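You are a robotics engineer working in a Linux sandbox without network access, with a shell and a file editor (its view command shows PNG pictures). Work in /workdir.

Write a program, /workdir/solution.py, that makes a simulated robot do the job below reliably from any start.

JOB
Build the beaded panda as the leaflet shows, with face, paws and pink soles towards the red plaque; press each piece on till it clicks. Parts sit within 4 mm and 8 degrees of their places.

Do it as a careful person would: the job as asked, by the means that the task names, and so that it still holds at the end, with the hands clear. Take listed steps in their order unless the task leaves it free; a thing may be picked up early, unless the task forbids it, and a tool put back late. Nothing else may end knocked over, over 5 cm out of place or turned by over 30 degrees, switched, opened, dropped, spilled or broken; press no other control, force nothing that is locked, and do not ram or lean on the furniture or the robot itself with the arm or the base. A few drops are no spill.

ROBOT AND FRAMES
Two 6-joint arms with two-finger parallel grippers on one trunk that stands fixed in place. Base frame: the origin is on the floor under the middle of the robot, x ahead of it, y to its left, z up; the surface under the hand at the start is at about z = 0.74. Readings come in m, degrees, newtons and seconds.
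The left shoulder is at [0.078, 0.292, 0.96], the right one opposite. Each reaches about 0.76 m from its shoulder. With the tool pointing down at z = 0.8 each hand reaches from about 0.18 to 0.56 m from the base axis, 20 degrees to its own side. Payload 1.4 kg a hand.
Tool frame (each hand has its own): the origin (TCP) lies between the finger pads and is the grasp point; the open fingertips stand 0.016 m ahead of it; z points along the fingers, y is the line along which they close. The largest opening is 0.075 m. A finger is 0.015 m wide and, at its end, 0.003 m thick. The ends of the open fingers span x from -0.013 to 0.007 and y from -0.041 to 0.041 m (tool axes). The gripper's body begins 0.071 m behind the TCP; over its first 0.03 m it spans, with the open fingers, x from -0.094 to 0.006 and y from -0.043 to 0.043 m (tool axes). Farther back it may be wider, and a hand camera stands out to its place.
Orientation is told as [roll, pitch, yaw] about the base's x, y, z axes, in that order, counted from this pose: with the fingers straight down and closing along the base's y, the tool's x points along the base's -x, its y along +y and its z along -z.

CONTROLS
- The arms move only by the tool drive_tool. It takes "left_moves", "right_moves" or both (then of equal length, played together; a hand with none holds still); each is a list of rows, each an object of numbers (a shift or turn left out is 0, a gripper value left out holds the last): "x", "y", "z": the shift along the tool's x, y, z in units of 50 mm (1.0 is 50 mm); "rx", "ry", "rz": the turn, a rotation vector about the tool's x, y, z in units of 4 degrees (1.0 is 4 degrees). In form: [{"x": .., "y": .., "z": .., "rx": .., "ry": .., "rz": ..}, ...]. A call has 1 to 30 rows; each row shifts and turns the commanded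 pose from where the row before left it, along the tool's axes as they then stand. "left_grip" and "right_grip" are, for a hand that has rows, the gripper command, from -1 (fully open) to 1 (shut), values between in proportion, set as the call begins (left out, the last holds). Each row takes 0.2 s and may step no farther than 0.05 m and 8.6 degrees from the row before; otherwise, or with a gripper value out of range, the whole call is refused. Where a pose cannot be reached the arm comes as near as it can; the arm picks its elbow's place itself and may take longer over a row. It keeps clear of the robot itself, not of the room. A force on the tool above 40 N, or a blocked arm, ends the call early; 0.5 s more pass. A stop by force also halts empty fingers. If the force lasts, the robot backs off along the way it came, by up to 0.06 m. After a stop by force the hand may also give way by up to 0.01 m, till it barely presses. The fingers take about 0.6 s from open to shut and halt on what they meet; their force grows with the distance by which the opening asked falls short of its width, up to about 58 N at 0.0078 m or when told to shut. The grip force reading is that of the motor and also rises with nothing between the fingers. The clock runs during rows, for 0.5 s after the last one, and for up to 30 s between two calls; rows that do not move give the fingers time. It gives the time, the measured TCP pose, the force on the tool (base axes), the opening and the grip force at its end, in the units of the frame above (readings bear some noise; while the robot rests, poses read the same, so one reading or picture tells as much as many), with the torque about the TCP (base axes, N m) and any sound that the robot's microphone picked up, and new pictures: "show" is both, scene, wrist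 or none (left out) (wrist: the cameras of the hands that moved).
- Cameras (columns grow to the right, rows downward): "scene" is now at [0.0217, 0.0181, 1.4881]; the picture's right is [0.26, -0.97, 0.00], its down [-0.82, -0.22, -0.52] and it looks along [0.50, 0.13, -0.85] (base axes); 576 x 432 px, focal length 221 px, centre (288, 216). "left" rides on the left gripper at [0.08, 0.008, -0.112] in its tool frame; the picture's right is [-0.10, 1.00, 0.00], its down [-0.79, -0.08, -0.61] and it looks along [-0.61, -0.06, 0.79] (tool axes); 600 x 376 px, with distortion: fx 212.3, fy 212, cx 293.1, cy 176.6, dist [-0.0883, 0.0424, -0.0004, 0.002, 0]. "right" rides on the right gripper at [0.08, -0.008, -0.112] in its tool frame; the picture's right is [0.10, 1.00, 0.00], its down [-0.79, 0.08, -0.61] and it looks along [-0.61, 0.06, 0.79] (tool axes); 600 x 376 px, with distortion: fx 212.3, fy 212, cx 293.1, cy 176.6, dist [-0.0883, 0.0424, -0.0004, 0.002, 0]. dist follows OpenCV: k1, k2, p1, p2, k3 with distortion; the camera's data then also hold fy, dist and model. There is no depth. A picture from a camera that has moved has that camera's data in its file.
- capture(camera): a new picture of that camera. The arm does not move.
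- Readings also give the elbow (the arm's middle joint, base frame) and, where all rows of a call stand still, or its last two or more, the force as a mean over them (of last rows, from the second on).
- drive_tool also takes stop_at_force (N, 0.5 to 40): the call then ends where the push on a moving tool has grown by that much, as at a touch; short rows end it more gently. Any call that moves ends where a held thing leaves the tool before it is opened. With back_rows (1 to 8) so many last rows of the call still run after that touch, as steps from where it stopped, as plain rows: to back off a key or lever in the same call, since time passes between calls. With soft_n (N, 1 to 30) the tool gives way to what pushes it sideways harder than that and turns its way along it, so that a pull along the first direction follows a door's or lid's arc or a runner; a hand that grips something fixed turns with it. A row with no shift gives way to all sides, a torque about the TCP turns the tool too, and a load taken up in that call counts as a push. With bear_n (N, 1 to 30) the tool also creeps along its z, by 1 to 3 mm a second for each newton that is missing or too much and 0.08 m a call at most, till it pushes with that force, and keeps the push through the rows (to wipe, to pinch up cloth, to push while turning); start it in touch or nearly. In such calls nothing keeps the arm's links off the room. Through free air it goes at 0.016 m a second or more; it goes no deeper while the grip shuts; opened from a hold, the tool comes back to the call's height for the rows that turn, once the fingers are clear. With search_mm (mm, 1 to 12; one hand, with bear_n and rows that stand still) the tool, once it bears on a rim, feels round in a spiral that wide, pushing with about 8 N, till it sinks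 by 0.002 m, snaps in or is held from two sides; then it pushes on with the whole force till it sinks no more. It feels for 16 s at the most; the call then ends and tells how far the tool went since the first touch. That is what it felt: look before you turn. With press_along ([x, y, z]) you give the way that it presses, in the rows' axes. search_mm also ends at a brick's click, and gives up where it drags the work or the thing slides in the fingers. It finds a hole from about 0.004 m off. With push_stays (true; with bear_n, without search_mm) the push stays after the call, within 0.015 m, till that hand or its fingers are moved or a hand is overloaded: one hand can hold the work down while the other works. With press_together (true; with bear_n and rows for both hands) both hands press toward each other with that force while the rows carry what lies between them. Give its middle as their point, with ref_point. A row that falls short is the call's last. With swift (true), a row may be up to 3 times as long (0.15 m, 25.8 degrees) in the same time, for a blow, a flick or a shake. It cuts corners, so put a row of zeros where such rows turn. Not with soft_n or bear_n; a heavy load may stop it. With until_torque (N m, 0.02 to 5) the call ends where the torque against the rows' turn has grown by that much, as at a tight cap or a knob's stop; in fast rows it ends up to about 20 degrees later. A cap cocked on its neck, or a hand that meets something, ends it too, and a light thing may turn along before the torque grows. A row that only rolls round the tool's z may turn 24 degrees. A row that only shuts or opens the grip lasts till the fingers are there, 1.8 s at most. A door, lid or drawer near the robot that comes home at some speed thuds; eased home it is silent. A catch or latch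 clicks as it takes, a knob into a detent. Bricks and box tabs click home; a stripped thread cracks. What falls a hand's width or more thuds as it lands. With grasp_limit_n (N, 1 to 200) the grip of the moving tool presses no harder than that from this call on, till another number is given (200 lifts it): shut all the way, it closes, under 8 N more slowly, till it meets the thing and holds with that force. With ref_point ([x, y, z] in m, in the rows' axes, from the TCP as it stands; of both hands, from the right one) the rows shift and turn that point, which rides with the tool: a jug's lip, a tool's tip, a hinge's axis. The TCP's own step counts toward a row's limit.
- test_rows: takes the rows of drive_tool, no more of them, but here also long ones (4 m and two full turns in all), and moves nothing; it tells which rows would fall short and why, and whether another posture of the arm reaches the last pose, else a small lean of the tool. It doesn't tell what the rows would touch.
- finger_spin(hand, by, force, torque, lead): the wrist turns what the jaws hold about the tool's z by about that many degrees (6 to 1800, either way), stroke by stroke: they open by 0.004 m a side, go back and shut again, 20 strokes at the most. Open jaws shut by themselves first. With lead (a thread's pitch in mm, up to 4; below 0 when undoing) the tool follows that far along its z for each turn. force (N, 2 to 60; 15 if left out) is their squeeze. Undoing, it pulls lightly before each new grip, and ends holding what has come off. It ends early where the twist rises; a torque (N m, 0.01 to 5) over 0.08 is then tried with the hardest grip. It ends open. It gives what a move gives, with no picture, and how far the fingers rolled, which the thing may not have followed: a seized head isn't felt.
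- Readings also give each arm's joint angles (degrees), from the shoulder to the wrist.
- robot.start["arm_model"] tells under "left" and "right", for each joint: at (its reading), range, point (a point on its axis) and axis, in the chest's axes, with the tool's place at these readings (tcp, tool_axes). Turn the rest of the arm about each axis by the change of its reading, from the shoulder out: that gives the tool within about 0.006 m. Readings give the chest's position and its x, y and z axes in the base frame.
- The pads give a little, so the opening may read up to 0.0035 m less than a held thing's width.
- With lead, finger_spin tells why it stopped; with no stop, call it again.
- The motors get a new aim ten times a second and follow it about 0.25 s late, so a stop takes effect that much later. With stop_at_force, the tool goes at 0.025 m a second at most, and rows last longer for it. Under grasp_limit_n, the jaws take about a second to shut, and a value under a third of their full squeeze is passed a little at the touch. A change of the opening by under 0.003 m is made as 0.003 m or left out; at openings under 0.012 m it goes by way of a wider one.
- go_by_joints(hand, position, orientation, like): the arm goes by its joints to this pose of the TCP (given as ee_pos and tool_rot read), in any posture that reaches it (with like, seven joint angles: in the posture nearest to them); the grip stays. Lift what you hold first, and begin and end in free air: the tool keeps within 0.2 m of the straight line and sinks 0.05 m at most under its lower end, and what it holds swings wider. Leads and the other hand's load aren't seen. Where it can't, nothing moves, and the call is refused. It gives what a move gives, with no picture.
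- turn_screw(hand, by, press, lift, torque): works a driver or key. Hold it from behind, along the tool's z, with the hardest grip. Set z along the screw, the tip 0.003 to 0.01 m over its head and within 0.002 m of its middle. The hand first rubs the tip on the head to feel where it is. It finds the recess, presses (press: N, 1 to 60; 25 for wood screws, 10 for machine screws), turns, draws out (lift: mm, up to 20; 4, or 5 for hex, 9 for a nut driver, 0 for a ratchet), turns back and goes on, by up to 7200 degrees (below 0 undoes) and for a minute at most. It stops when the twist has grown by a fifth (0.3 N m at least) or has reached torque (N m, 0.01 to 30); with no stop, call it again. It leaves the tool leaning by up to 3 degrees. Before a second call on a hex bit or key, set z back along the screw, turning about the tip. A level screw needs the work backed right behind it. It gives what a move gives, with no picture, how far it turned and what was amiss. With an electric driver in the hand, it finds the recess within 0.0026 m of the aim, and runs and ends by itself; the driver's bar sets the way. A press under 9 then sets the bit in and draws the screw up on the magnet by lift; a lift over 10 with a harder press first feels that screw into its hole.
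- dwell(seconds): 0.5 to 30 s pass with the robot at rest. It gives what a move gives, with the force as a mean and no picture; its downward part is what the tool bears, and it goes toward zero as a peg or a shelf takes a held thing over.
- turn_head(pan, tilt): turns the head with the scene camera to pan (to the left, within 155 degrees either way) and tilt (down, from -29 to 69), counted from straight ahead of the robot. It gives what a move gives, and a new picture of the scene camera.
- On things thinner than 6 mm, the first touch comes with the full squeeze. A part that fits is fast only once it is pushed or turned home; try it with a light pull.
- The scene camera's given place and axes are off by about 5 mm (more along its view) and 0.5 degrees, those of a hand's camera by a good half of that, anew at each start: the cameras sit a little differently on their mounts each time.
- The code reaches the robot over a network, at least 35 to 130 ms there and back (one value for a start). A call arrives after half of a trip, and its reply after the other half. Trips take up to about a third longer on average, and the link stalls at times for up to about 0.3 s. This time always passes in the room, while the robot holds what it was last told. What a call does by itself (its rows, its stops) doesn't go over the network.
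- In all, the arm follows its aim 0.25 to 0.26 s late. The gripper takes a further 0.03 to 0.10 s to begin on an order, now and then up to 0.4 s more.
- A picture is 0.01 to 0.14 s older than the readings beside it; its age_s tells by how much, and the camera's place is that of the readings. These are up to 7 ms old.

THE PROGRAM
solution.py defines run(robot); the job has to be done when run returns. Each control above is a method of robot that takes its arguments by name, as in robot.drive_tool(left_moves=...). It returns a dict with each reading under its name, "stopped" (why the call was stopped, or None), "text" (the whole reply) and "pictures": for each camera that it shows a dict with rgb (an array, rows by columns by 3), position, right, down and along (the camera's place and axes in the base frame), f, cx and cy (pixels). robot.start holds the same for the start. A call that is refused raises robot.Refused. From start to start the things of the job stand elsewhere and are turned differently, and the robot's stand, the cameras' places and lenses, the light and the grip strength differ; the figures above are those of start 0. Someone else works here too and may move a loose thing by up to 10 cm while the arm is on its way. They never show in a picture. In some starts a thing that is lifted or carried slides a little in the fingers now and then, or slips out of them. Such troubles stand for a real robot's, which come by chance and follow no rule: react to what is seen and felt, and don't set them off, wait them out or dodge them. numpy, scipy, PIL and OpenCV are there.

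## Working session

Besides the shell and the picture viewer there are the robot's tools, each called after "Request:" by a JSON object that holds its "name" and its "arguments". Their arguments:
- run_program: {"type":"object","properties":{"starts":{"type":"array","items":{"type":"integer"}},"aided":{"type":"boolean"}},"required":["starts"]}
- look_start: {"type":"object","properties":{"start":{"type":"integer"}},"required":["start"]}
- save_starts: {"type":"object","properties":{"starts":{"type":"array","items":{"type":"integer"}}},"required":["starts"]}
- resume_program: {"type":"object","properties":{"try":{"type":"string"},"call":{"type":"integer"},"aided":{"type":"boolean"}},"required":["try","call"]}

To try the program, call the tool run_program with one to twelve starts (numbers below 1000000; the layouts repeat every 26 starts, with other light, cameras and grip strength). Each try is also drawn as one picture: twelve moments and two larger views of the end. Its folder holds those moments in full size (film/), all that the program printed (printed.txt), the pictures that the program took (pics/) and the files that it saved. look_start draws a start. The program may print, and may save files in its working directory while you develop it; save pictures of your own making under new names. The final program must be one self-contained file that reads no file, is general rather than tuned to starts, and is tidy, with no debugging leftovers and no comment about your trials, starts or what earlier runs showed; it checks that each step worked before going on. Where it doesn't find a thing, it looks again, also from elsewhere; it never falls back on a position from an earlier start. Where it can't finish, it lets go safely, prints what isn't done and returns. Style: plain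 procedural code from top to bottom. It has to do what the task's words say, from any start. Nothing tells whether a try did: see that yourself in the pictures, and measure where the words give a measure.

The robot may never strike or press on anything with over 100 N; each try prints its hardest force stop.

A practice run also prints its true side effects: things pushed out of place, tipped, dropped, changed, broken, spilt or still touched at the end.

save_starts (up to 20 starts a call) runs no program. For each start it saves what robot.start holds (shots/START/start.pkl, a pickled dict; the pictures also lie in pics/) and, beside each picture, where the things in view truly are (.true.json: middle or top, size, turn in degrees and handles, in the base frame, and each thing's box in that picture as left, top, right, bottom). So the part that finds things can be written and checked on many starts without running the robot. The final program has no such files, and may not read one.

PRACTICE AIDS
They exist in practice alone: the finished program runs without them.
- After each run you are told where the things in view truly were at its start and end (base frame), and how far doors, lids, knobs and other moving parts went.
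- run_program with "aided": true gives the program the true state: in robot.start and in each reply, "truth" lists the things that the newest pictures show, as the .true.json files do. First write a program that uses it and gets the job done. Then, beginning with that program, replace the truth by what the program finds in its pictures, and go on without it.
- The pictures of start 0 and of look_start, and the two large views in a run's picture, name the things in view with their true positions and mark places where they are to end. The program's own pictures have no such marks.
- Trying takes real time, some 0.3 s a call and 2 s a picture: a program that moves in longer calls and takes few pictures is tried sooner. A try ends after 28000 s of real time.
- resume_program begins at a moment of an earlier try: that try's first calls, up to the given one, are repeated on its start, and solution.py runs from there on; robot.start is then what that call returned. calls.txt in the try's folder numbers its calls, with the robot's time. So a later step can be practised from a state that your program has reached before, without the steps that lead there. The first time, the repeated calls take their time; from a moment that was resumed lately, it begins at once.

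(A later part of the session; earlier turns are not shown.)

View /tmp/hidden.png

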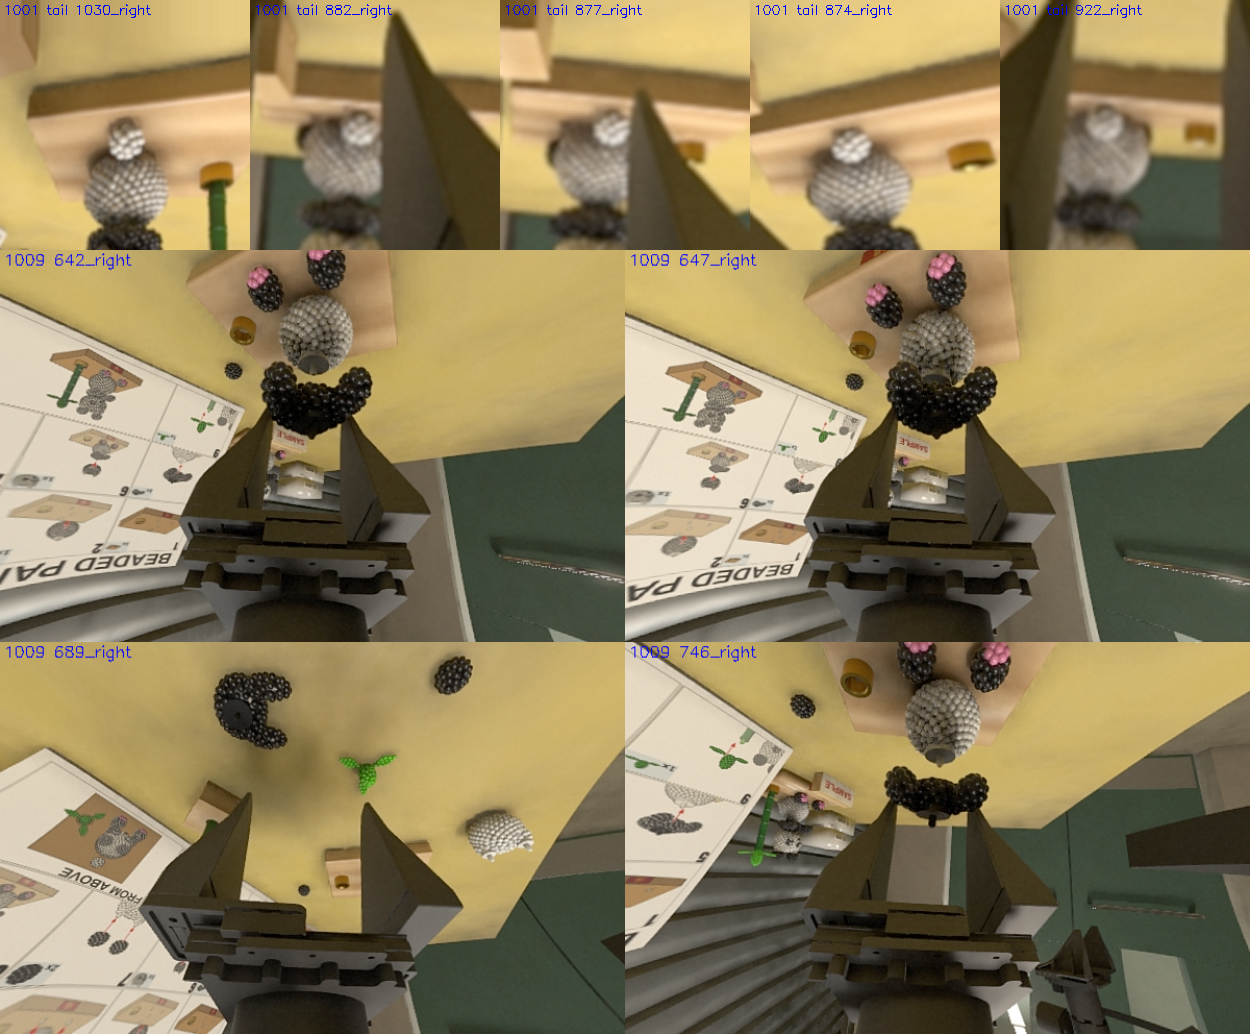

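Request:
{"name": "run_program", "arguments": {"starts": [2001,2002,2003,2004,2005,2006,2007,2008,2009,2010,2011,2012]}}

```text
start 2001: the program ran to its end; ended at 1931 s after 1039 calls; force stops 0; side effects: none; picture: runs/036_start2001/film.png
truly, at the start (base frame, m): panda plinth middle [0.539, 0.075, 0.757], turned -82.0 degrees; panda body middle [0.412, 0.268, 0.769], turned 30.0 degrees; panda shoulder yoke middle [0.474, -0.084, 0.753], turned 0.0 degrees; panda head middle [0.547, 0.245, 0.765], turned 152.0 degrees; panda ear middle [0.436, 0.153, 0.749], turned 120.0 degrees; panda foot middle [0.393, 0.064, 0.751], turned -124.0 degrees; panda ear middle [0.402, -0.03, 0.749], turned 156.0 degrees; panda foot middle [0.577, 0.342, 0.751], turned 170.0 degrees; bamboo stalk middle [0.627, -0.176, 0.808], turned -54.0 degrees; bamboo sprig middle [0.322, -0.056, 0.753], turned -153.0 degrees; stalk holder middle [0.627, -0.176, 0.755], turned -54.0 degrees
truly, at the end (base frame, m): panda plinth middle [0.527, 0.087, 0.757], turned -20.0 degrees; panda body middle [0.517, 0.093, 0.791], turned 9.0 degrees; panda shoulder yoke middle [0.474, -0.084, 0.753], turned 0.0 degrees; panda head middle [0.547, 0.245, 0.765], turned 152.0 degrees; panda ear middle [0.436, 0.153, 0.749], turned 120.0 degrees; panda foot middle [0.483, 0.064, 0.773], turned -22.0 degrees; panda ear middle [0.402, -0.03, 0.749], turned 156.0 degrees; panda foot middle [0.524, 0.048, 0.773], turned -23.0 degrees; panda tail middle [0.594, 0.034, 0.749], turned -117.0 degrees; bamboo stalk middle [0.627, -0.176, 0.808], turned -54.0 degrees; bamboo sprig middle [0.322, -0.056, 0.753], turned -153.0 degrees
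stopped in row 7 (left hand): the held thing left the tool; the commanded pose is now the measured one
the tail is not where it seemed to be
the tail is not where it seemed to be
no way to move the tail
no way to move the tail
no way to move the tail
the tail is not where it seemed to be
the tail is not where it seemed to be
the tail is not where it seemed to be
the tail is not where it seemed to be
the tail is not where it seemed to be
the tail is not where it seemed to be
Not done: tail, yoke, head, ear, stalk, sprig

start 2002: the program ran to its end; ended at 1327 s after 897 calls; force stops 0; side effects: none; picture: runs/036_start2002/film.png
truly, at the start (base frame, m): panda plinth middle [0.444, 0.236, 0.757], turned 14.0 degrees; panda body middle [0.576, 0.165, 0.769], turned -11.0 degrees; panda shoulder yoke middle [0.575, -0.123, 0.753], turned 78.0 degrees; panda head middle [0.59, 0.33, 0.765], turned -121.0 degrees; panda ear middle [0.574, -0.017, 0.749], turned -149.0 degrees; panda foot middle [0.399, 0.076, 0.751], turned -150.0 degrees; panda ear middle [0.509, -0.204, 0.749], turned 151.0 degrees; panda foot middle [0.3, 0.157, 0.751], turned -66.0 degrees; panda tail middle [0.444, 0.385, 0.749], turned -59.0 degrees; bamboo stalk middle [0.393, -0.114, 0.808], turned -60.0 degrees; bamboo sprig middle [0.502, 0.038, 0.753], turned -152.0 degrees; stalk holder middle [0.393, -0.114, 0.755], turned -60.0 degrees
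truly, at the end (base frame, m): panda plinth middle [0.444, 0.237, 0.757], turned 14.0 degrees; panda body middle [0.431, 0.236, 0.791], turned 2.0 degrees; panda shoulder yoke middle [0.434, 0.227, 0.826], turned 14.0 degrees; panda head middle [0.431, 0.233, 0.857], turned 13.0 degrees; panda ear middle [0.446, 0.24, 0.884], turned -120.0 degrees; panda foot middle [0.419, 0.193, 0.773], turned 13.0 degrees; panda ear middle [0.414, 0.232, 0.883], turned 135.0 degrees; panda foot middle [0.462, 0.203, 0.773], turned 13.0 degrees; panda tail middle [0.422, 0.275, 0.771], turned -60.0 degrees; bamboo stalk middle [0.495, 0.237, 0.824], turned -77.0 degrees; bamboo sprig middle [0.49, 0.242, 0.891], turned 133.0 degrees
the ear has been moved
no clear way for the left hand
The panda is built.

start 2003: the program ran to its end; ended at 1381 s after 956 calls; force stops 0; side effects: none; picture: runs/036_start2003/film.png
truly, at the start (base frame, m): panda plinth middle [0.501, 0.023, 0.757], turned -102.0 degrees; panda body middle [0.435, 0.267, 0.769], turned -144.0 degrees; panda shoulder yoke middle [0.436, -0.264, 0.753], turned -73.0 degrees; panda head middle [0.31, 0.105, 0.765], turned 94.0 degrees; panda ear middle [0.399, -0.094, 0.749], turned -117.0 degrees; panda foot middle [0.559, 0.246, 0.751], turned 98.0 degrees; panda ear middle [0.442, -0.114, 0.749], turned -171.0 degrees; panda foot middle [0.372, 0.052, 0.751], turned 175.0 degrees; panda tail middle [0.445, -0.174, 0.749], turned 118.0 degrees; bamboo stalk middle [0.35, -0.19, 0.808], turned -95.0 degrees; bamboo sprig middle [0.323, 0.201, 0.753], turned 154.0 degrees; stalk holder middle [0.35, -0.19, 0.755], turned -95.0 degrees
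truly, at the end (base frame, m): panda plinth middle [0.492, 0.037, 0.757], turned -163.0 degrees; panda body middle [0.504, 0.039, 0.791], turned 55.0 degrees; panda shoulder yoke middle [0.502, 0.047, 0.826], turned -163.0 degrees; panda head middle [0.504, 0.042, 0.857], turned -164.0 degrees; panda ear middle [0.489, 0.035, 0.884], turned 156.0 degrees; panda foot middle [0.472, 0.07, 0.773], turned -164.0 degrees; panda ear middle [0.521, 0.044, 0.883], turned -79.0 degrees; panda foot middle [0.514, 0.083, 0.773], turned -160.0 degrees; bamboo stalk middle [0.441, 0.034, 0.824], turned 137.0 degrees; bamboo sprig middle [0.442, 0.041, 0.891], turned 78.0 degrees; stalk holder middle [0.349, -0.19, 0.755], turned -95.0 degrees
The panda is built.

start 2004: the program ran to its end; ended at 1351 s after 948 calls; force stops 0; side effects: none; picture: runs/036_start2004/film.png
truly, at the start (base frame, m): panda plinth middle [0.558, 0.17, 0.757], turned -133.0 degrees; panda body middle [0.497, 0.377, 0.769], turned -39.0 degrees; panda shoulder yoke middle [0.258, 0.087, 0.753], turned -131.0 degrees; panda head middle [0.392, 0.264, 0.765], turned -47.0 degrees; panda ear middle [0.533, 0.03, 0.749], turned 18.0 degrees; panda foot middle [0.316, 0.241, 0.751], turned 118.0 degrees; panda ear middle [0.565, -0.028, 0.749], turned 149.0 degrees; panda foot middle [0.483, 0.043, 0.751], turned 5.0 degrees; panda tail middle [0.331, 0.087, 0.749], turned -22.0 degrees; bamboo stalk middle [0.497, -0.093, 0.808], turned -112.0 degrees; bamboo sprig middle [0.406, -0.038, 0.753], turned 36.0 degrees; stalk holder middle [0.497, -0.093, 0.755], turned -112.0 degrees
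truly, at the end (base frame, m): panda plinth middle [0.522, 0.173, 0.757], turned -134.0 degrees; panda body middle [0.532, 0.18, 0.791], turned -172.0 degrees; panda shoulder yoke middle [0.525, 0.186, 0.826], turned -134.0 degrees; panda head middle [0.53, 0.183, 0.857], turned -135.0 degrees; panda ear middle [0.52, 0.169, 0.884], turned -101.0 degrees; panda foot middle [0.519, 0.223, 0.773], turned -135.0 degrees; panda ear middle [0.543, 0.193, 0.883], turned -106.0 degrees; panda foot middle [0.488, 0.191, 0.773], turned -134.0 degrees; panda tail middle [0.561, 0.152, 0.771], turned -123.0 degrees; bamboo stalk middle [0.478, 0.145, 0.824], turned 1.0 degrees; bamboo sprig middle [0.474, 0.14, 0.891], turned -133.0 degrees
The panda is built.

start 2005: the program ran to its end; ended at 1116 s after 726 calls; force stops 0; side effects: none; picture: runs/036_start2005/film.png
truly, at the start (base frame, m): panda plinth middle [0.406, 0.11, 0.757], turned -76.0 degrees; panda body middle [0.497, 0.302, 0.769], turned -43.0 degrees; panda shoulder yoke middle [0.488, -0.019, 0.753], turned 179.0 degrees; panda head middle [0.238, 0.224, 0.765], turned 4.0 degrees; panda ear middle [0.567, 0.1, 0.749], turned 109.0 degrees; panda foot middle [0.297, -0.017, 0.751], turned -22.0 degrees; panda ear middle [0.226, -0.139, 0.749], turned -58.0 degrees; panda foot middle [0.35, -0.068, 0.751], turned 146.0 degrees; panda tail middle [0.311, 0.271, 0.749], turned 78.0 degrees; bamboo stalk middle [0.45, -0.125, 0.808], turned -56.0 degrees; bamboo sprig middle [0.352, -0.154, 0.753], turned -73.0 degrees; stalk holder middle [0.45, -0.125, 0.755], turned -56.0 degrees; sample sign middle [0.615, 0.398, 0.757], turned -84.0 degrees; leaflet middle [0.729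, 0.017, 0.873], turned -90.0 degrees
truly, at the end (base frame, m): panda plinth middle [0.405, 0.109, 0.757], turned -77.0 degrees; panda body middle [0.404, 0.121, 0.791], turned -118.0 degrees; panda shoulder yoke middle [0.395, 0.119, 0.826], turned -77.0 degrees; panda head middle [0.401, 0.12, 0.857], turned -77.0 degrees; panda ear middle [0.407, 0.105, 0.883], turned 34.0 degrees; panda foot middle [0.371, 0.091, 0.773], turned -79.0 degrees; panda ear middle [0.4, 0.137, 0.884], turned -164.0 degrees; panda foot middle [0.361, 0.134, 0.773], turned -77.0 degrees; panda tail middle [0.443, 0.131, 0.771], turned 2.0 degrees; bamboo stalk middle [0.405, 0.058, 0.824], turned -167.0 degrees; bamboo sprig middle [0.398, 0.06, 0.891], turned 163.0 degrees
The panda is built.

start 2006: the program ran to its end; ended at 3622 s after 2312 calls; force stops 0; side effects: none; picture: runs/036_start2006/film.png
truly, at the start (base frame, m): panda plinth middle [0.468, 0.047, 0.757], turned 16.0 degrees; panda body middle [0.277, 0.127, 0.769], turned 34.0 degrees; panda shoulder yoke middle [0.478, -0.229, 0.753], turned -92.0 degrees; panda head middle [0.547, 0.354, 0.765], turned 30.0 degrees; panda ear middle [0.573, 0.176, 0.749], turned -96.0 degrees; panda foot middle [0.518, 0.175, 0.751], turned -59.0 degrees; panda ear middle [0.226, -0.076, 0.749], turned 134.0 degrees; panda foot middle [0.204, 0.186, 0.751], turned 72.0 degrees; panda tail middle [0.435, 0.24, 0.749], turned -105.0 degrees; bamboo stalk middle [0.493, -0.106, 0.808], turned -107.0 degrees; bamboo sprig middle [0.382, -0.162, 0.753], turned -61.0 degrees; stalk holder middle [0.493, -0.106, 0.755], turned -107.0 degrees; sample sign middle [0.615, 0.398, 0.757], turned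 -84.0 degrees; leaflet middle [0.704, -0.019, 0.873], turned -92.0 degrees
truly, at the end (base frame, m): panda plinth middle [0.469, 0.04, 0.757], turned 17.0 degrees; panda body middle [0.456, 0.038, 0.791], turned 51.0 degrees; panda shoulder yoke middle [0.459, 0.03, 0.826], turned 18.0 degrees; panda head middle [0.457, 0.036, 0.857], turned 18.0 degrees; panda ear middle [0.472, 0.044, 0.883], turned -81.0 degrees; panda foot middle [0.447, -0.006, 0.773], turned 16.0 degrees; panda ear middle [0.441, 0.034, 0.884], turned -177.0 degrees; panda foot middle [0.489, 0.008, 0.773], turned 17.0 degrees; panda tail middle [0.444, 0.077, 0.771], turned -125.0 degrees; bamboo stalk middle [0.52, 0.043, 0.824], turned -163.0 degrees; bamboo sprig middle [0.518, 0.036, 0.891], turned -103.0 degrees
stopped in row 4 (left hand): the held thing left the tool; the commanded pose is now the measured one
the tail does not go on
the tail is not where it seemed to be
the tail is not where it seemed to be
stopped in row 1 (left hand): the held thing left the tool; the commanded pose is now the measured one
the tail has been moved
stopped in row 6 (right hand): the held thing left the tool; the commanded pose is now the measured one
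the tail is not where it seemed to be
The panda is built.

start 2007: the program ran to its end; ended at 1531 s after 1075 calls; force stops 0; side effects: none; picture: runs/036_start2007/film.png
truly, at the start (base frame, m): panda plinth middle [0.477, 0.048, 0.757], turned -90.0 degrees; panda body middle [0.35, 0.118, 0.769], turned -116.0 degrees; panda shoulder yoke middle [0.59, -0.188, 0.753], turned 55.0 degrees; panda head middle [0.511, 0.215, 0.765], turned 179.0 degrees; panda ear middle [0.557, -0.285, 0.749], turned 86.0 degrees; panda foot middle [0.271, -0.027, 0.751], turned -96.0 degrees; panda ear middle [0.368, -0.021, 0.749], turned -65.0 degrees; panda foot middle [0.579, -0.086, 0.751], turned 35.0 degrees; panda tail middle [0.498, -0.253, 0.749], turned -143.0 degrees; bamboo stalk middle [0.45, -0.11, 0.808], turned -79.0 degrees; bamboo sprig middle [0.618, 0.006, 0.753], turned -135.0 degrees; stalk holder middle [0.45, -0.11, 0.755], turned -79.0 degrees; sample sign middle [0.665, 0.298, 0.757], turned -84.0 degrees
truly, at the end (base frame, m): panda plinth middle [0.476, 0.048, 0.757], turned -90.0 degrees; panda body middle [0.478, 0.06, 0.791], turned 154.0 degrees; panda shoulder yoke middle [0.47, 0.06, 0.826], turned -90.0 degrees; panda head middle [0.476, 0.06, 0.857], turned -90.0 degrees; panda ear middle [0.478, 0.043, 0.883], turned 56.0 degrees; panda foot middle [0.439, 0.082, 0.773], turned -89.0 degrees; panda ear middle [0.478, 0.076, 0.883], turned -154.0 degrees; panda foot middle [0.439, 0.038, 0.773], turned -92.0 degrees; panda tail middle [0.519, 0.06, 0.771], turned 155.0 degrees; bamboo stalk middle [0.464, -0.002, 0.824], turned -180.0 degrees; bamboo sprig middle [0.464, -0.009, 0.891], turned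 -92.0 degrees
The panda is built.

start 2008: the program ran to its end; ended at 1418 s after 991 calls; force stops 0; side effects: none; picture: runs/036_start2008/film.png
truly, at the start (base frame, m): panda plinth middle [0.561, 0.109, 0.757], turned -94.0 degrees; panda body middle [0.364, 0.296, 0.769], turned -135.0 degrees; panda shoulder yoke middle [0.412, 0.08, 0.753], turned 127.0 degrees; panda head middle [0.551, 0.386, 0.765], turned -74.0 degrees; panda ear middle [0.435, -0.177, 0.749], turned 156.0 degrees; panda foot middle [0.605, 0.255, 0.751], turned 100.0 degrees; panda ear middle [0.407, -0.007, 0.749], turned 31.0 degrees; panda foot middle [0.301, -0.06, 0.751], turned -7.0 degrees; panda tail middle [0.422, 0.202, 0.749], turned 145.0 degrees; bamboo stalk middle [0.47, -0.105, 0.808], turned -62.0 degrees; bamboo sprig middle [0.56, -0.017, 0.753], turned 30.0 degrees; stalk holder middle [0.47, -0.105, 0.755], turned -62.0 degrees
truly, at the end (base frame, m): panda plinth middle [0.531, 0.127, 0.757], turned -69.0 degrees; panda body middle [0.529, 0.138, 0.791], turned 157.0 degrees; panda shoulder yoke middle [0.521, 0.135, 0.826], turned -69.0 degrees; panda head middle [0.526, 0.137, 0.857], turned -71.0 degrees; panda ear middle [0.535, 0.122, 0.883], turned 118.0 degrees; panda foot middle [0.5, 0.104, 0.773], turned -69.0 degrees; panda ear middle [0.524, 0.154, 0.884], turned -38.0 degrees; panda foot middle [0.484, 0.145, 0.773], turned -72.0 degrees; bamboo stalk middle [0.537, 0.075, 0.824], turned -54.0 degrees; bamboo sprig middle [0.542, 0.081, 0.891], turned 50.0 degrees
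the foot has been moved
The panda is built.

start 2009: the program ran to its end; ended at 1282 s after 843 calls; force stops 0; side effects: none; picture: runs/036_start2009/film.png
truly, at the start (base frame, m): panda plinth middle [0.509, 0.072, 0.757], turned 86.0 degrees; panda body middle [0.446, 0.226, 0.769], turned -19.0 degrees; panda shoulder yoke middle [0.329, -0.121, 0.753], turned -56.0 degrees; panda head middle [0.3, 0.227, 0.765], turned 95.0 degrees; panda ear middle [0.369, -0.233, 0.749], turned -178.0 degrees; panda foot middle [0.34, 0.095, 0.751], turned 8.0 degrees; panda ear middle [0.293, -0.035, 0.749], turned 32.0 degrees; panda foot middle [0.417, -0.035, 0.751], turned -83.0 degrees; panda tail middle [0.416, 0.142, 0.749], turned -174.0 degrees; bamboo stalk middle [0.458, -0.138, 0.808], turned -56.0 degrees; bamboo sprig middle [0.539, -0.108, 0.753], turned -6.0 degrees; stalk holder middle [0.458, -0.138, 0.755], turned -56.0 degrees; sample sign middle [0.615, 0.298, 0.757], turned -84.0 degrees
truly, at the end (base frame, m): panda plinth middle [0.509, 0.052, 0.757], turned -2.0 degrees; panda body middle [0.497, 0.055, 0.791], turned -22.0 degrees; panda shoulder yoke middle [0.497, 0.046, 0.826], turned -1.0 degrees; panda head middle [0.498, 0.052, 0.857], turned -5.0 degrees; panda ear middle [0.482, 0.057, 0.884], turned -180.0 degrees; panda foot middle [0.474, 0.017, 0.773], turned -4.0 degrees; panda ear middle [0.515, 0.054, 0.883], turned 75.0 degrees; panda foot middle [0.518, 0.015, 0.773], turned -4.0 degrees; panda tail middle [0.499, 0.095, 0.771], turned -130.0 degrees; bamboo stalk middle [0.559, 0.038, 0.824], turned -92.0 degrees; bamboo sprig middle [0.566, 0.039, 0.891], turned 5.0 degrees
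stopped in row 8 (left hand): the arm was blocked (hand on something outside); the commanded pose is now the measured one
the tail has been moved
The panda is built.

start 2010: the program ran to its end; ended at 1186 s after 763 calls; force stops 0; side effects: none; picture: runs/036_start2010/film.png
truly, at the start (base frame, m): panda plinth middle [0.489, 0.223, 0.757], turned -102.0 degrees; panda body middle [0.346, 0.36, 0.769], turned -32.0 degrees; panda shoulder yoke middle [0.466, 0.05, 0.753], turned 155.0 degrees; panda head middle [0.363, 0.266, 0.765], turned 118.0 degrees; panda ear middle [0.498, -0.059, 0.749], turned -24.0 degrees; panda foot middle [0.316, 0.194, 0.751], turned 82.0 degrees; panda ear middle [0.589, 0.335, 0.749], turned 25.0 degrees; panda foot middle [0.531, 0.385, 0.751], turned -30.0 degrees; panda tail middle [0.38, 0.198, 0.749], turned 112.0 degrees; bamboo stalk middle [0.436, -0.043, 0.808], turned -90.0 degrees; bamboo sprig middle [0.58, 0.046, 0.753], turned -111.0 degrees; stalk holder middle [0.436, -0.043, 0.755], turned -90.0 degrees
truly, at the end (base frame, m): panda plinth middle [0.488, 0.223, 0.757], turned -102.0 degrees; panda body middle [0.493, 0.234, 0.791], turned -134.0 degrees; panda shoulder yoke middle [0.485, 0.236, 0.826], turned -102.0 degrees; panda head middle [0.49, 0.235, 0.857], turned -105.0 degrees; panda ear middle [0.489, 0.218, 0.883], turned -81.0 degrees; panda foot middle [0.45, 0.221, 0.773], turned -103.0 degrees; panda ear middle [0.497, 0.25, 0.884], turned -78.0 degrees; panda foot middle [0.46, 0.264, 0.773], turned -103.0 degrees; panda tail middle [0.533, 0.226, 0.771], turned 24.0 degrees; bamboo stalk middle [0.466, 0.177, 0.824], turned 168.0 degrees; bamboo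 sprig middle [0.461, 0.182, 0.891], turned 138.0 degrees
The panda is built.

start 2011: the program ran to its end; ended at 1303 s after 928 calls; force stops 0; side effects: none; picture: runs/036_start2011/film.png
truly, at the start (base frame, m): panda plinth middle [0.533, 0.167, 0.757], turned -89.0 degrees; panda body middle [0.423, 0.36, 0.769], turned 161.0 degrees; panda shoulder yoke middle [0.291, -0.106, 0.753], turned 63.0 degrees; panda head middle [0.29, 0.246, 0.765], turned -68.0 degrees; panda ear middle [0.427, 0.009, 0.749], turned -5.0 degrees; panda foot middle [0.289, 0.138, 0.751], turned -155.0 degrees; panda ear middle [0.498, -0.041, 0.749], turned 145.0 degrees; panda foot middle [0.415, 0.063, 0.751], turned -16.0 degrees; panda tail middle [0.302, 0.064, 0.749], turned 106.0 degrees; bamboo stalk middle [0.515, -0.168, 0.808], turned -105.0 degrees; bamboo sprig middle [0.53, 0.038, 0.753], turned 108.0 degrees; stalk holder middle [0.515, -0.168, 0.755], turned -105.0 degrees; sample sign middle [0.665, 0.348, 0.757], turned -84.0 degrees; leaflet middle [0.747, 0.041, 0.873], turned -87.0 degrees
truly, at the end (base frame, m): panda plinth middle [0.515, 0.18, 0.757], turned -89.0 degrees; panda body middle [0.516, 0.192, 0.791], turned 71.0 degrees; panda shoulder yoke middle [0.508, 0.192, 0.826], turned -90.0 degrees; panda head middle [0.514, 0.192, 0.857], turned -91.0 degrees; panda ear middle [0.517, 0.209, 0.884], turned -94.0 degrees; panda foot middle [0.478, 0.17, 0.773], turned -91.0 degrees; panda ear middle [0.517, 0.176, 0.883], turned 100.0 degrees; panda foot middle [0.477, 0.214, 0.773], turned -89.0 degrees; bamboo stalk middle [0.503, 0.13, 0.824], turned 1.0 degrees; bamboo sprig middle [0.497, 0.134, 0.891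], turned 151.0 degrees
the foot has been moved
The panda is built.

start 2012: the program ran to its end; ended at 1347 s after 1045 calls; force stops 0; side effects: none; picture: runs/036_start2012/film.png
truly, at the start (base frame, m): panda plinth middle [0.549, 0.205, 0.757], turned 94.0 degrees; panda body middle [0.511, 0.507, 0.769], turned -175.0 degrees; panda shoulder yoke middle [0.409, 0.129, 0.753], turned -38.0 degrees; panda head middle [0.558, 0.394, 0.765], turned -176.0 degrees; panda ear middle [0.446, 0.257, 0.749], turned -33.0 degrees; panda foot middle [0.509, 0.315, 0.751], turned 55.0 degrees; panda ear middle [0.482, -0.153, 0.749], turned -48.0 degrees; panda foot middle [0.673, 0.283, 0.751], turned -124.0 degrees; panda tail middle [0.653, 0.194, 0.749], turned 101.0 degrees; bamboo stalk middle [0.604, 0.076, 0.808], turned -73.0 degrees; bamboo sprig middle [0.464, 0.022, 0.753], turned 136.0 degrees; stalk holder middle [0.604, 0.076, 0.755], turned -73.0 degrees
truly, at the end (base frame, m): panda plinth middle [0.544, 0.207, 0.757], turned 92.0 degrees; panda body middle [0.543, 0.195, 0.791], turned -83.0 degrees; panda shoulder yoke middle [0.551, 0.195, 0.826], turned 92.0 degrees; panda head middle [0.545, 0.195, 0.857], turned 90.0 degrees; panda ear middle [0.542, 0.211, 0.883], turned -17.0 degrees; panda foot middle [0.581, 0.218, 0.773], turned 94.0 degrees; panda ear middle [0.542, 0.178, 0.884], turned 44.0 degrees; panda tail middle [0.502, 0.193, 0.771], turned 148.0 degrees; bamboo stalk middle [0.555, 0.257, 0.824], turned -44.0 degrees; bamboo sprig middle [0.549, 0.253, 0.891], turned -148.0 degrees
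the foot does not go on
The panda is built.
```

```bash
cd /workdir; cat src/72_toppled.py; grep -n "go_by_joints\|capture" runs/036_start2001/calls.txt | cut -d: -f2 | tr '\n' ';'
```

```text
# ---------------------------------------------------------------- parts that have fallen

# The faces of each part that have no beads, as (x, z, radius, up or down).
BARE = {"body": [(0, 0, 11.5, -1), (0, 50, 11, 1)], "head": [(0, 0, 11.5, -1), (17, 42, 7, 1), (-17, 42, 7, 1)], "foot": [(0, 0, 6, -1)],
        "ear": [(0, 0, 7, -1)], "tail": [(0, 0, 3.5, -1)], "yoke": [(0, 0, 11, -1), (0, 19, 10, 1)], "sprig": [(0, 0, 4, -1)]}
# The least tilt at which a part can rest other than upright, and the odds that it stands upright.
RESTS = {"body": (35, 3), "head": (35, 3), "foot": (55, 5), "ear": (70, 5), "tail": (65, 3), "yoke": (35, 8), "sprig": (35, 3)}
AROUND = np.c_[np.cos(np.arange(32) * np.pi / 16), np.sin(np.arange(32) * np.pi / 16)]
FINE = 0.5 * MM


def middle_of(name):
    return GRIPS[name][0] * MM * Z


def corners_of(name):
    """A part's outermost points, from its middle."""
    points = np.vstack([piece for piece, _ in SHAPES[name]]) - middle_of(name)
    return points[np.unique(np.argmax(points @ ball((0, 0, 0), 1, "", -1, count=200)[0].T, 0))]


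def roughness(light):
    """How much the light changes along the smoothest short line through each point; it hardly does on the flat ring round a hole."""
    slope = np.dstack([ndimage.gaussian_filter(light, 1.2, order) for order in ((0, 1), (1, 0))])
    lines = [cv2.line(np.zeros((13, 13)), *np.round(6 + 6 * np.array([way, -way])).astype(int).tolist(), 1) for way in AROUND[:16:2]]
    return np.min([cv2.filter2D(np.abs(slope @ way), -1, line / line.sum()) for way, line in zip(AROUND[:16:2], lines)], 0)


def close_up(picture, name, centre):
    """A part as a camera would see it that looks straight at it: how far its outline reaches each way, and maps of its surface."""
    ahead = carry(np.linalg.inv(picture["camera"]), centre)
    turn, distance = frame(turn=Rotation.align_vectors([ahead], [Z])[0].as_rotvec()), np.linalg.norm(ahead)
    half = int((np.linalg.norm(corners_of(name), axis=1).max() + 16 * MM) / FINE)
    grid = np.dstack(np.meshgrid(*[np.arange(-half, half + 1) * FINE] * 2))
    uv = pixels(picture, carry(turn, np.dstack([grid, np.full(grid.shape[:2], distance)])))
    rgb, hidden = colours_at(picture, uv), ndimage.map_coordinates(picture["hidden"], uv.T[::-1], order=0, cval=1).T > 0
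    light = np.log(rgb.mean(-1).clip(0) + 12)
    xx, xy, yy = (ndimage.gaussian_filter(light, 1.6, order) for order in ((0, 2), (1, 1), (2, 0)))
    beads, near = (-(xx + yy) / 2 - np.hypot((xx - yy) / 2, xy)).clip(0), np.exp(-np.sum(grid ** 2, -1) / (0.3 * half * FINE) ** 2)
    beaded = cv2.dilate((beads > max(0.25 * np.percentile(beads[near > 0.2], 97), 0.004)).astype(np.uint8), disc(5))
    beaded = cv2.erode(cv2.morphologyEx(beaded, cv2.MORPH_OPEN, disc(8)), disc(3)) > 0
    like = cv2.GaussianBlur(likeness(picture, rgb, SHAPES[name][0][1]), (0, 0), 1.5) > 0.5
    # Against something of its own colour, a part is told by its beads alone.
    for cue in (beaded | like, beaded):
        labels, count = ndimage.label(ndimage.binary_fill_holes(cv2.morphologyEx((cue & ~hidden).astype(np.uint8), cv2.MORPH_CLOSE, disc(3))))
        mask = labels == 1 + np.argmax(np.r_[ndimage.sum_labels(near, labels, 1 + np.arange(count)), 0])
        if mask.sum() == mask[4:-4, 4:-4].sum():
            break
    pink, rough = likeness(picture, rgb, "pink"), roughness(light)
    core = ndimage.binary_erosion(mask, disc(5)) & (pink < 0.5)
    if core.sum() < 20:
        return None
    reach = grid[mask] @ AROUND.T
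    clear = ndimage.binary_erosion(~hidden, disc(4))[mask][reach.argmax(0)]
    beads, inner = cv2.GaussianBlur(beads * mask, (0, 0), 1.5), cv2.erode(mask.astype(np.uint8), disc(2)) > 0
    fine, coarse = (cv2.GaussianBlur(light * mask, (0, 0), size) / (cv2.GaussianBlur(mask * 1.0, (0, 0), size) + 1e-6) for size in (3, 9))
    maps = {"bare": (0.55 - beads / (beads[mask].mean() + 1e-9)).clip(-1) * inner, "hole": np.tanh((coarse - fine - 0.08) / 0.12) * inner,
            "ring": (1.8 - 2 * rough / (np.median(rough[core]) + 1e-9)).clip(-1, 1) * inner - pink,
            "pink": 2 * pink - 1, "dark": 2 * ramp(np.median(light[mask]) - light, 0.3, 0.9) * mask - 0.6}
    view = {"camera": picture["camera"] @ turn, "distance": distance, "reach": reach.max(0), "clear": clear, "maps": maps}
    return view if clear.mean() > 0.6 else None


def marks_of(name):
    """Points on a part's surface that stand out, by kind: each a row of its place, normal and weight."""
    k = np.arange(24) + 0.5
    face = np.sqrt(k / 24)[:, None] * np.c_[np.cos(2.4 * k), np.sin(2.4 * k), 0 * k]
    marks = {"hole": [np.r_[2 * MM * Z, -Z, 2.0]], "ring": [np.r_[5.2 * MM * way, 0, -Z, 0.5 * (name in ("foot", "ear"))] for way in AROUND[::2]],
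             "bare": [np.r_[(point * radius + [x, 0, z]) * MM, side * Z, radius / 24] for x, z, radius, side in BARE[name] for point in face]}
    colour, patches = SPOTS.get(name, PLAIN)
    for points, normals in patches:
        step = len(points) // 16 + 1
        marks.setdefault(colour, []).extend(np.c_[points, normals, np.full(len(points), 3 * step / len(points))][::step])
    return {kind: np.array(rows) for kind, rows in marks.items()}


def rate_turns(view, name, centre, turns):
    """How well a close-up shows the part with each of these turns about its middle, and by how much it is seen off."""
    def seen(points):
        points = carry(M, points.astype(np.float32))
        return points[..., :2] * (view["distance"] / points[..., 2:])

    M, ways = (np.linalg.inv(view["camera"]) @ frame(centre, turns)).astype(np.float32), AROUND[view["clear"]]
    misses = view["reach"][view["clear"]] - (seen(corners_of(name)) @ ways.T.astype(np.float32)).max(1)
    basis, weight = np.c_[ways, np.ones(len(ways))], np.ones(misses.shape)
    for _ in range(3):
        shift = np.linalg.solve((basis.T * weight[:, None]) @ basis + np.diag([0.01, 0.01, 8]), ((weight * misses) @ basis)[..., None])[..., 0]
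        weight = 1 / (1 + ((misses - shift @ basis.T) / (0.8 * MM)) ** 2)
    score = 6 * np.log(weight).mean(1)
    for kind, marks in marks_of(name).items():
        uv = (seen(marks[:, :3] - middle_of(name)) + shift[:, None, :2]) / FINE + len(view["maps"][kind]) // 2
        square = -M[:, 2, :3] @ marks[:, 3:6].T
        score += (ndimage.map_coordinates(view["maps"][kind], uv.T[::-1], order=1).T * ramp(square, 0.15, 0.7)) @ marks[:, 6]
    return score, shift[:, :2]


def rate_poses(views, name, centre, turns):
    """How well the close-ups show the part with each of these turns, resting on the table or the plinth, and where its middle then is."""
    scores, shifts = zip(*(rate_turns(view, name, centre, turns) for view in views))
    ways, shifts = np.vstack([view["camera"][:3, :2].T for view in views]), np.hstack(shifts)
    offset = np.linalg.solve(ways.T @ ways + 0.05 * np.eye(3), ways.T @ shifts.T).T
    bottom = centre[2] + offset[:, 2] + (frame(turn=turns)[:, 2, :3] @ corners_of(name).T).min(1) - TABLE
    floating = np.minimum(np.abs(bottom), np.abs(bottom - PLINTH_TOP)) / (5 * MM)
    return sum(scores) - np.log1p(((shifts - offset @ ways.T) / (2 * MM)) ** 2).sum(1) - 6 * np.log1p(floating ** 2).clip(max=2), centre + offset


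def how_it_lies(pictures, name, centre, doubted):
    """The frame of a fallen part that fits the pictures best, with its score for each picture that shows it."""
    views = [view for view in (close_up(picture, name, centre) for picture in pictures) if view]
    if len(views) < 3:
        return -np.inf, None
    tilted, erect = Rotation.from_quat(RANDOM.normal(size=(6000, 4))), turns_of(name, 5)[:, None] * Z
    for finer in (True, False):
        turns = np.vstack([erect, tilted[tilted.apply(Z)[:, 2] < np.cos(RESTS[name][0] * DEG)].as_rotvec()])
        scores, centres = rate_poses(views, name, centre, turns)
        scores[:len(erect)] += -3 if doubted else RESTS[name][1]
        best = np.argmax(scores)
        if finer:
            tilted = Rotation.from_rotvec(RANDOM.normal(0, 6 * DEG, (500, 3))) * Rotation.from_rotvec(turns[len(erect) + np.argmax(scores[len(erect):])])
    return scores[best] / len(views), frame(centres[best], turns[best]) @ frame(-middle_of(name))


def look_round(hand, centre, distance, pictures, steep):
    """A picture of a point, from above or from low down, and from a side from which none of these pictures shows it."""
    poses = viewpoints(hand, centre, distance, 6000)
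    if not len(poses):
        raise Trouble("no place to look from")
    ways = (poses @ mount(hand))[:, :3, 3] - centre
    lines = centre + unit(ways)[:, None] * np.arange(45, 150, 6)[:, None] * MM
    free = np.all(lines[..., 2] > WORLD["maps"][2][cells(lines)], 1)
    behind = centre - (ways / ways[:, 2:].clip(30 * MM))[:, None] * np.array([20, 35, 50])[:, None] * MM
    plain = np.mean(WORLD["clutter"][cells(behind)] < TABLE + 1 * MM, 1)
    new = np.min([np.linalg.norm(unit(ways) - unit(picture["camera"][:3, 3] - centre), axis=1) for picture in pictures] or [0], 0)
    gains = 2 * free + 0.5 * plain + np.minimum(new, 0.9) - 0.7 * np.linalg.norm(ways, axis=1) / distance
    travel(hand, poses[np.argmax(gains + (3 if steep else -1) * unit(ways)[:, 2])])
    return snapshot(hand)


def locate_fallen(hand, thing):
    """Looks at a part from all round, to tell what it is and how it lies."""
    name, pictures = kinds_like(thing["name"])[0], []
    centre = carry(thing["pose"], middle_of(name))
    others = sum((shape_of(other) for other in WORLD["things"] if apart(other["pose"], thing["pose"]) > 18 * MM), moved(WORLD["base"], WORLD["built"][2:]))
    for count in range(7):
        pictures.append(look_round(hand, centre, 0.13, pictures, steep=count < 2))
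        if count < 3:
            found = [match(pictures, SHAPES[name][:1], PLAIN, raised(standing(*centre[:2]), level), 22 * MM, [0])
                     for level in (0, PLINTH_TOP)[:1 + over_plinth(centre, 22 * MM)]]
            score, pose = max(found, key=lambda fit: fit[0] - 0.2 * (over_plinth(fit[1][:3, 3]) != (fit[1][2, 3] > TABLE + 1 * MM)))
            centre = carry(pose, middle_of(name))
        if count == 1 and score < 0.2:
            raise missed(thing)
    apart_from_others = [dict(picture, hidden=picture["hidden"] | mask_of(picture, others, 2)) for picture in pictures]
    # A tail on its side looks much like an upright one; one that would not go on is taken to lie.
    doubted = name == "tail" and WORLD.pop("doubted", False)
    fits = {kind: how_it_lies(apart_from_others, kind, centre, doubted) for kind in kinds_like(name)}
    name = max(fits, key=lambda kind: fits[kind][0])
    if fits[name][0] < -9:
        raise missed(thing)
    track = new_track(hand, SHAPES[name], fits[name][1], spread_of(3, 3, 4, 4), SPOTS.get(name, PLAIN))
    track["views"] = [view for view in (observe(track, picture) for picture in pictures) if view["match"] > 0.45]
    solve(track)
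    thing.update(name=name, pose=track["pose"])
    if not toppled(thing):
        thing["pose"] = upright(thing["pose"])
    confirm(thing)
    return track


def toppled(thing):
    return part_frame(thing)[2, 2] < np.cos(22 * DEG)


def spy(picture, name, places):
    """Lists what may be this part in a hand's picture: on the table, on the plinth or loose on its peg. Tells whether any of it is new."""
    picture, built = wide_view(picture), moved(WORLD["base"], WORLD["built"])
    panda = mask_of(picture, built[1:], 4) > picture["hidden"]
    picture["hidden"] |= panda
    picture["maps"]["table"][mask_of(picture, built[:1], 0)] = 1
    table, found = from_above(picture, np.maximum(picture["maps"]["table"], picture["hidden"])), []
    for level in (0, PLINTH_TOP):
        lowered = dict(picture, camera=raised(picture["camera"], -level))
        found += [dict(new_thing(thing["name"], raised(thing["pose"], level), thing["scores"]), kept=True) for thing in find_parts(lowered, table)
                  if over_plinth(thing["pose"][:3, 3]) == (level > 0) and merit(thing, name) > 0.3]
    if stalk_is_missing():
        found += [dict(thing, kept=True) for thing in find_stalk(picture, table)]
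    for place in places * (name != "stalk"):
        pose = WORLD["base"] @ frame((np.array(place) + 6 * Z) * MM)
        score, pose = match([picture], SHAPES[name], PLAIN, pose, 8 * MM, turns_of(name, 15))
        if score > 0.35 and picture["hidden"][mask_of(picture, moved(pose, SHAPES[name]), 0) & ~panda].sum() == 0:
            found.append(new_thing(name, pose, {name: score}, kept=True))
    found = [thing for thing in found if not any(same_place(thing, old) for old in WORLD["things"] if old["known"] or old["misses"] > 1)]
    WORLD["things"] = found + [old for old in WORLD["things"] if not any(same_place(thing, old) for thing in found)]
    update_maps()
    return bool(found)
1 1.5 s go_by_joints;2 3.0 s go_by_joints;4 4.1 s capture;32 50.9 s capture;33 53.6 s capture;116 153.0 s capture;141 199.7 s capture;153 227.5 s capture;184 274.1 s capture;185 277.0 s capture;265 379.2 s capture;325 471.4 s capture;404 570.1 s capture;440 619.2 s go_by_joints;444 628.0 s capture;453 653.7 s capture;484 704.0 s capture;513 751.5 s capture;544 806.2 s capture;605 912.2 s capture;632 961.7 s capture;633 964.7 s capture;695 1069.9 s capture;701 1089.9 s capture;731 1126.3 s capture;745 1173.9 s capture;758 1216.0 s capture;774 1265.5 s capture;784 1298.1 s capture;796 1326.9 s capture;809 1363.4 s capture;824 1416.1 s capture;836 1443.0 s capture;851 1487.5 s capture;861 1521.8 s capture;889 1571.6 s capture;916 1618.5 s capture;917 1621.6 s capture;932 1666.5 s capture;944 1702.8 s capture;956 1743.7 s capture;969 1780.9 s capture;981 1817.0 s capture;992 1841.8 s capture;1008 1889.3 s capture;1039 1930.8 s capture;
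```

View /workdir/runs/036_start2001/film.png

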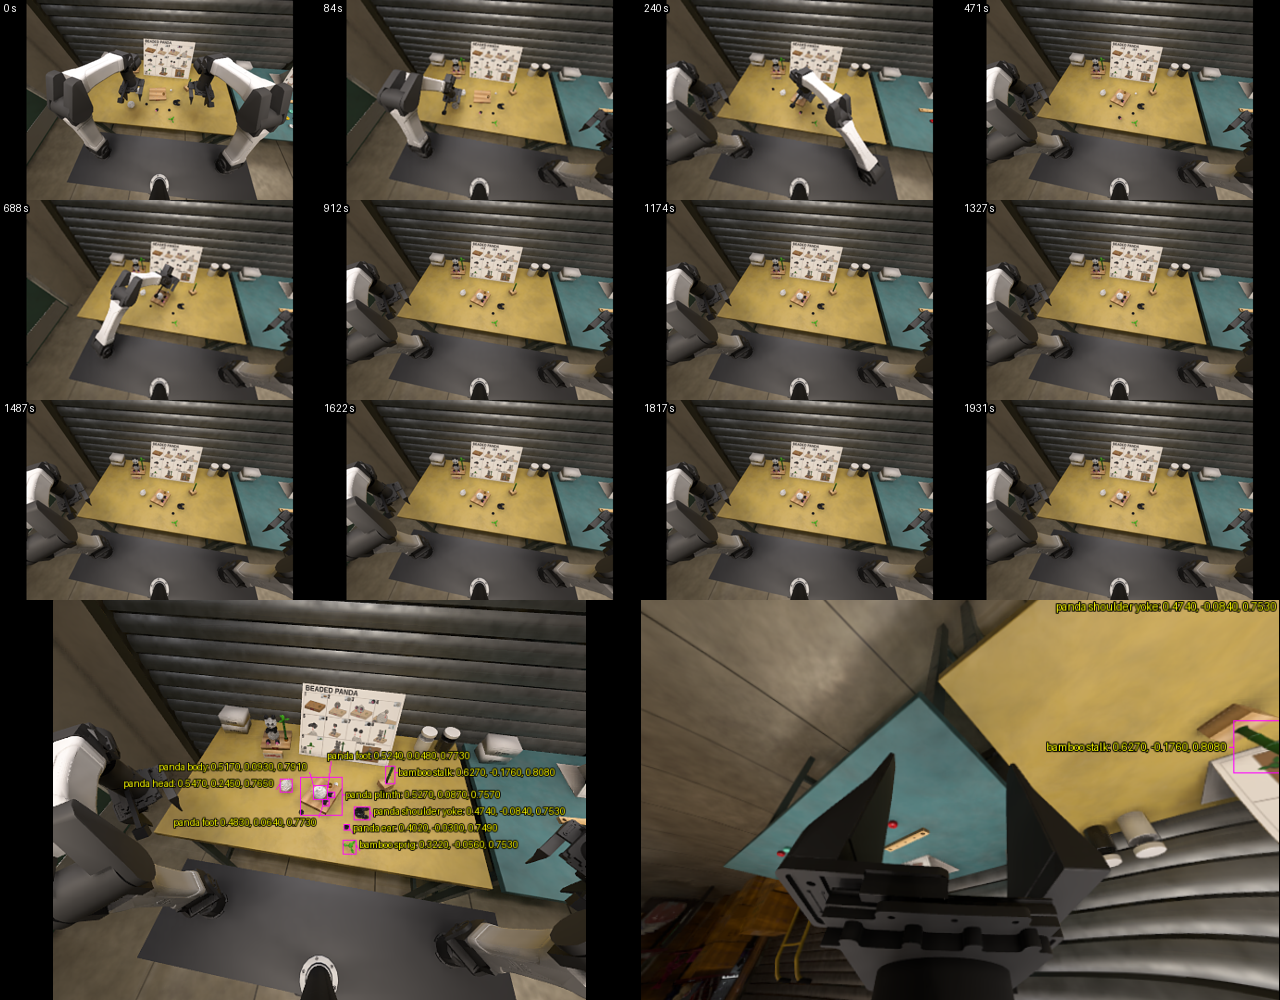

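```bash
cd /workdir; for s in 2009 2006; do grep -n "go_by_joints\|capture" runs/036_start$s/calls.txt | cut -d: -f2 | sed 's/ s capture/c/; s/ s go_by_joints/ JUMP/' | tr '\n' ';'; echo; done; ls runs/036_start2009/pics | grep png | sort -n | head -90 | tr '\n' ' '; cat dev/brief.py
```

```text
1 1.6 JUMP;2 2.6 JUMP;4 3.9c;31 50.4c;32 53.6c;97 147.5c;123 195.8c;133 222.4c;161 272.2c;162 275.2c;233 382.7c;299 477.7c;359 563.7 JUMP;363 576.2c;404 651.7c;467 737.1c;530 824.6c;594 918.3c;655 1010.3c;724 1109.8c;779 1194.4c;843 1282.4c;
1 1.0 JUMP;2 2.7 JUMP;4 4.0c;34 54.0c;35 56.8c;97 149.9c;160 249.8c;239 357.0c;295 445.9c;361 547.2c;399 601.4 JUMP;402 607.7c;593 853.6c;671 979.0c;699 1031.2c;729 1083.8c;730 1087.1c;806 1202.2c;833 1254.1c;909 1377.1c;937 1432.2c;1021 1560.5c;1049 1616.6c;1109 1711.7c;1169 1813.7c;1197 1863.3c;1257 1964.3c;1283 2013.1c;1342 2116.0c;1475 2279.6 JUMP;1479 2288.3c;1507 2340.3c;1508 2343.7c;1569 2445.7c;1596 2500.4c;1651 2599.8c;1715 2697.4 JUMP;1719 2709.0c;1750 2765.5c;1809 2862.1c;1900 2990.5c;1958 3078.6c;1969 3104.7c;2061 3229.4c;2116 3320.7c;2186 3424.4c;2246 3518.5c;2312 3622.3c;
000_left.png 000_right.png 000_scene.png 003_scene.png 004_scene.png 005_left.png 009_left.png 013_left.png 014_left.png 018_left.png 022_left.png 025_left.png 029_left.png 032_left.png 037_scene.png 038_scene.png 042_left.png 046_left.png 049_left.png 051_left.png 054_left.png 055_left.png 059_left.png 064_left.png 069_left.png 078_left.png 080_left.png 085_left.png 086_left.png 090_left.png 116_scene.png 120_left.png 123_left.png 127_left.png 146_scene.png 149_left.png 153_left.png 158_scene.png 159_right.png 164_right.png 167_right.png 170_right.png 174_right.png 177_right.png 180_right.png 181_right.png 184_right.png 189_scene.png 190_scene.png 194_right.png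 198_right.png 201_right.png 204_right.png 207_right.png 211_right.png 214_right.png 217_right.png 223_right.png 231_right.png 233_right.png 237_right.png 243_right.png 266_scene.png 269_left.png 270_left.png 273_left.png 277_left.png 280_left.png 281_left.png 284_left.png 287_left.png 292_left.png 297_left.png 298_left.png 306_left.png 308_left.png 311_left.png 318_left.png 336_scene.png 339_left.png 342_left.png 343_left.png 346_left.png 350_left.png 353_left.png 356_left.png 359_left.png 363_left.png 364_left.png 373_left.png import sys,re
run=sys.argv[1]; t0=float(sys.argv[2]) if len(sys.argv)>2 else 0; t1=float(sys.argv[3]) if len(sys.argv)>3 else 1e9; more=len(sys.argv)>4
for l in open('/workdir/runs/%s/out.txt'%run):
    try: t=float(l[:7])
    except: print(l.rstrip()); continue
    if not t0<=t<=t1: continue
    w=l[7:]
    if not more and (w.startswith(('   ','base','calibrated')) and not w.startswith(('   lies','   spy')) or w.startswith('survey')): continue
    w=re.sub(r'\[\([0-9., ()]*\)\]','',w) if not more else w
    w=re.sub(r'doubt \[[^]]*\]','',w); w=re.sub(r' +',' ',w)
    print('%.0f'%t,w.rstrip()[:230])
```

```bash
cd /workdir; sed -n 340,364p runs/036_start2009/calls.txt | tr '\n' ';'; ls runs/036_start2009/pics | grep png | sort -n | awk -F_ '$1>=360 && $1<=410' | tr '\n' ' '; python - <<'EOF'
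import cv2,numpy as np,glob
fs=sorted(glob.glob('/workdir/runs/036_start2009/pics/*.png'),key=lambda f:int(f.split('/')[-1].split('_')[0]))
fs=[f for f in fs if 372<=int(f.split('/')[-1].split('_')[0])<=405][-6:]
ims=[]
for f in fs:
    im=cv2.imread(f); im=(255*(im/255.)**0.7).astype(np.uint8); im=cv2.resize(im,(600,376)); cv2.putText(im,f.split('/')[-1],(3,14),0,0.5,(255,0,0),1); ims.append(im)
ims+=[ims[0]*0]*(6-len(ims))
cv2.imwrite('/tmp/m.png',np.vstack([np.hstack(ims[k:k+2]) for k in (0,2,4)]))
EOF
```

```text
340 541.3 s drive_tool;341 542.3 s drive_tool;342 543.3 s drive_tool;343 544.2 s drive_tool;344 545.0 s drive_tool;345 545.9 s drive_tool;346 546.7 s drive_tool;347 547.4 s drive_tool;348 548.2 s drive_tool;349 549.0 s drive_tool;350 549.8 s drive_tool;351 550.5 s drive_tool;352 551.4 s drive_tool;353 553.0 s drive_tool;354 554.5 s drive_tool;355 556.1 s drive_tool;356 558.3 s drive_tool;357 560.9 s drive_tool;358 562.9 s drive_tool;359 563.7 s go_by_joints;360 563.8 s test_rows;361 570.4 s drive_tool;362 576.1 s drive_tool;363 576.2 s capture;364 579.7 s test_rows;363_left.png 364_left.png 373_left.png 375_left.png 378_left.png 383_left.png 403_scene.png 
```

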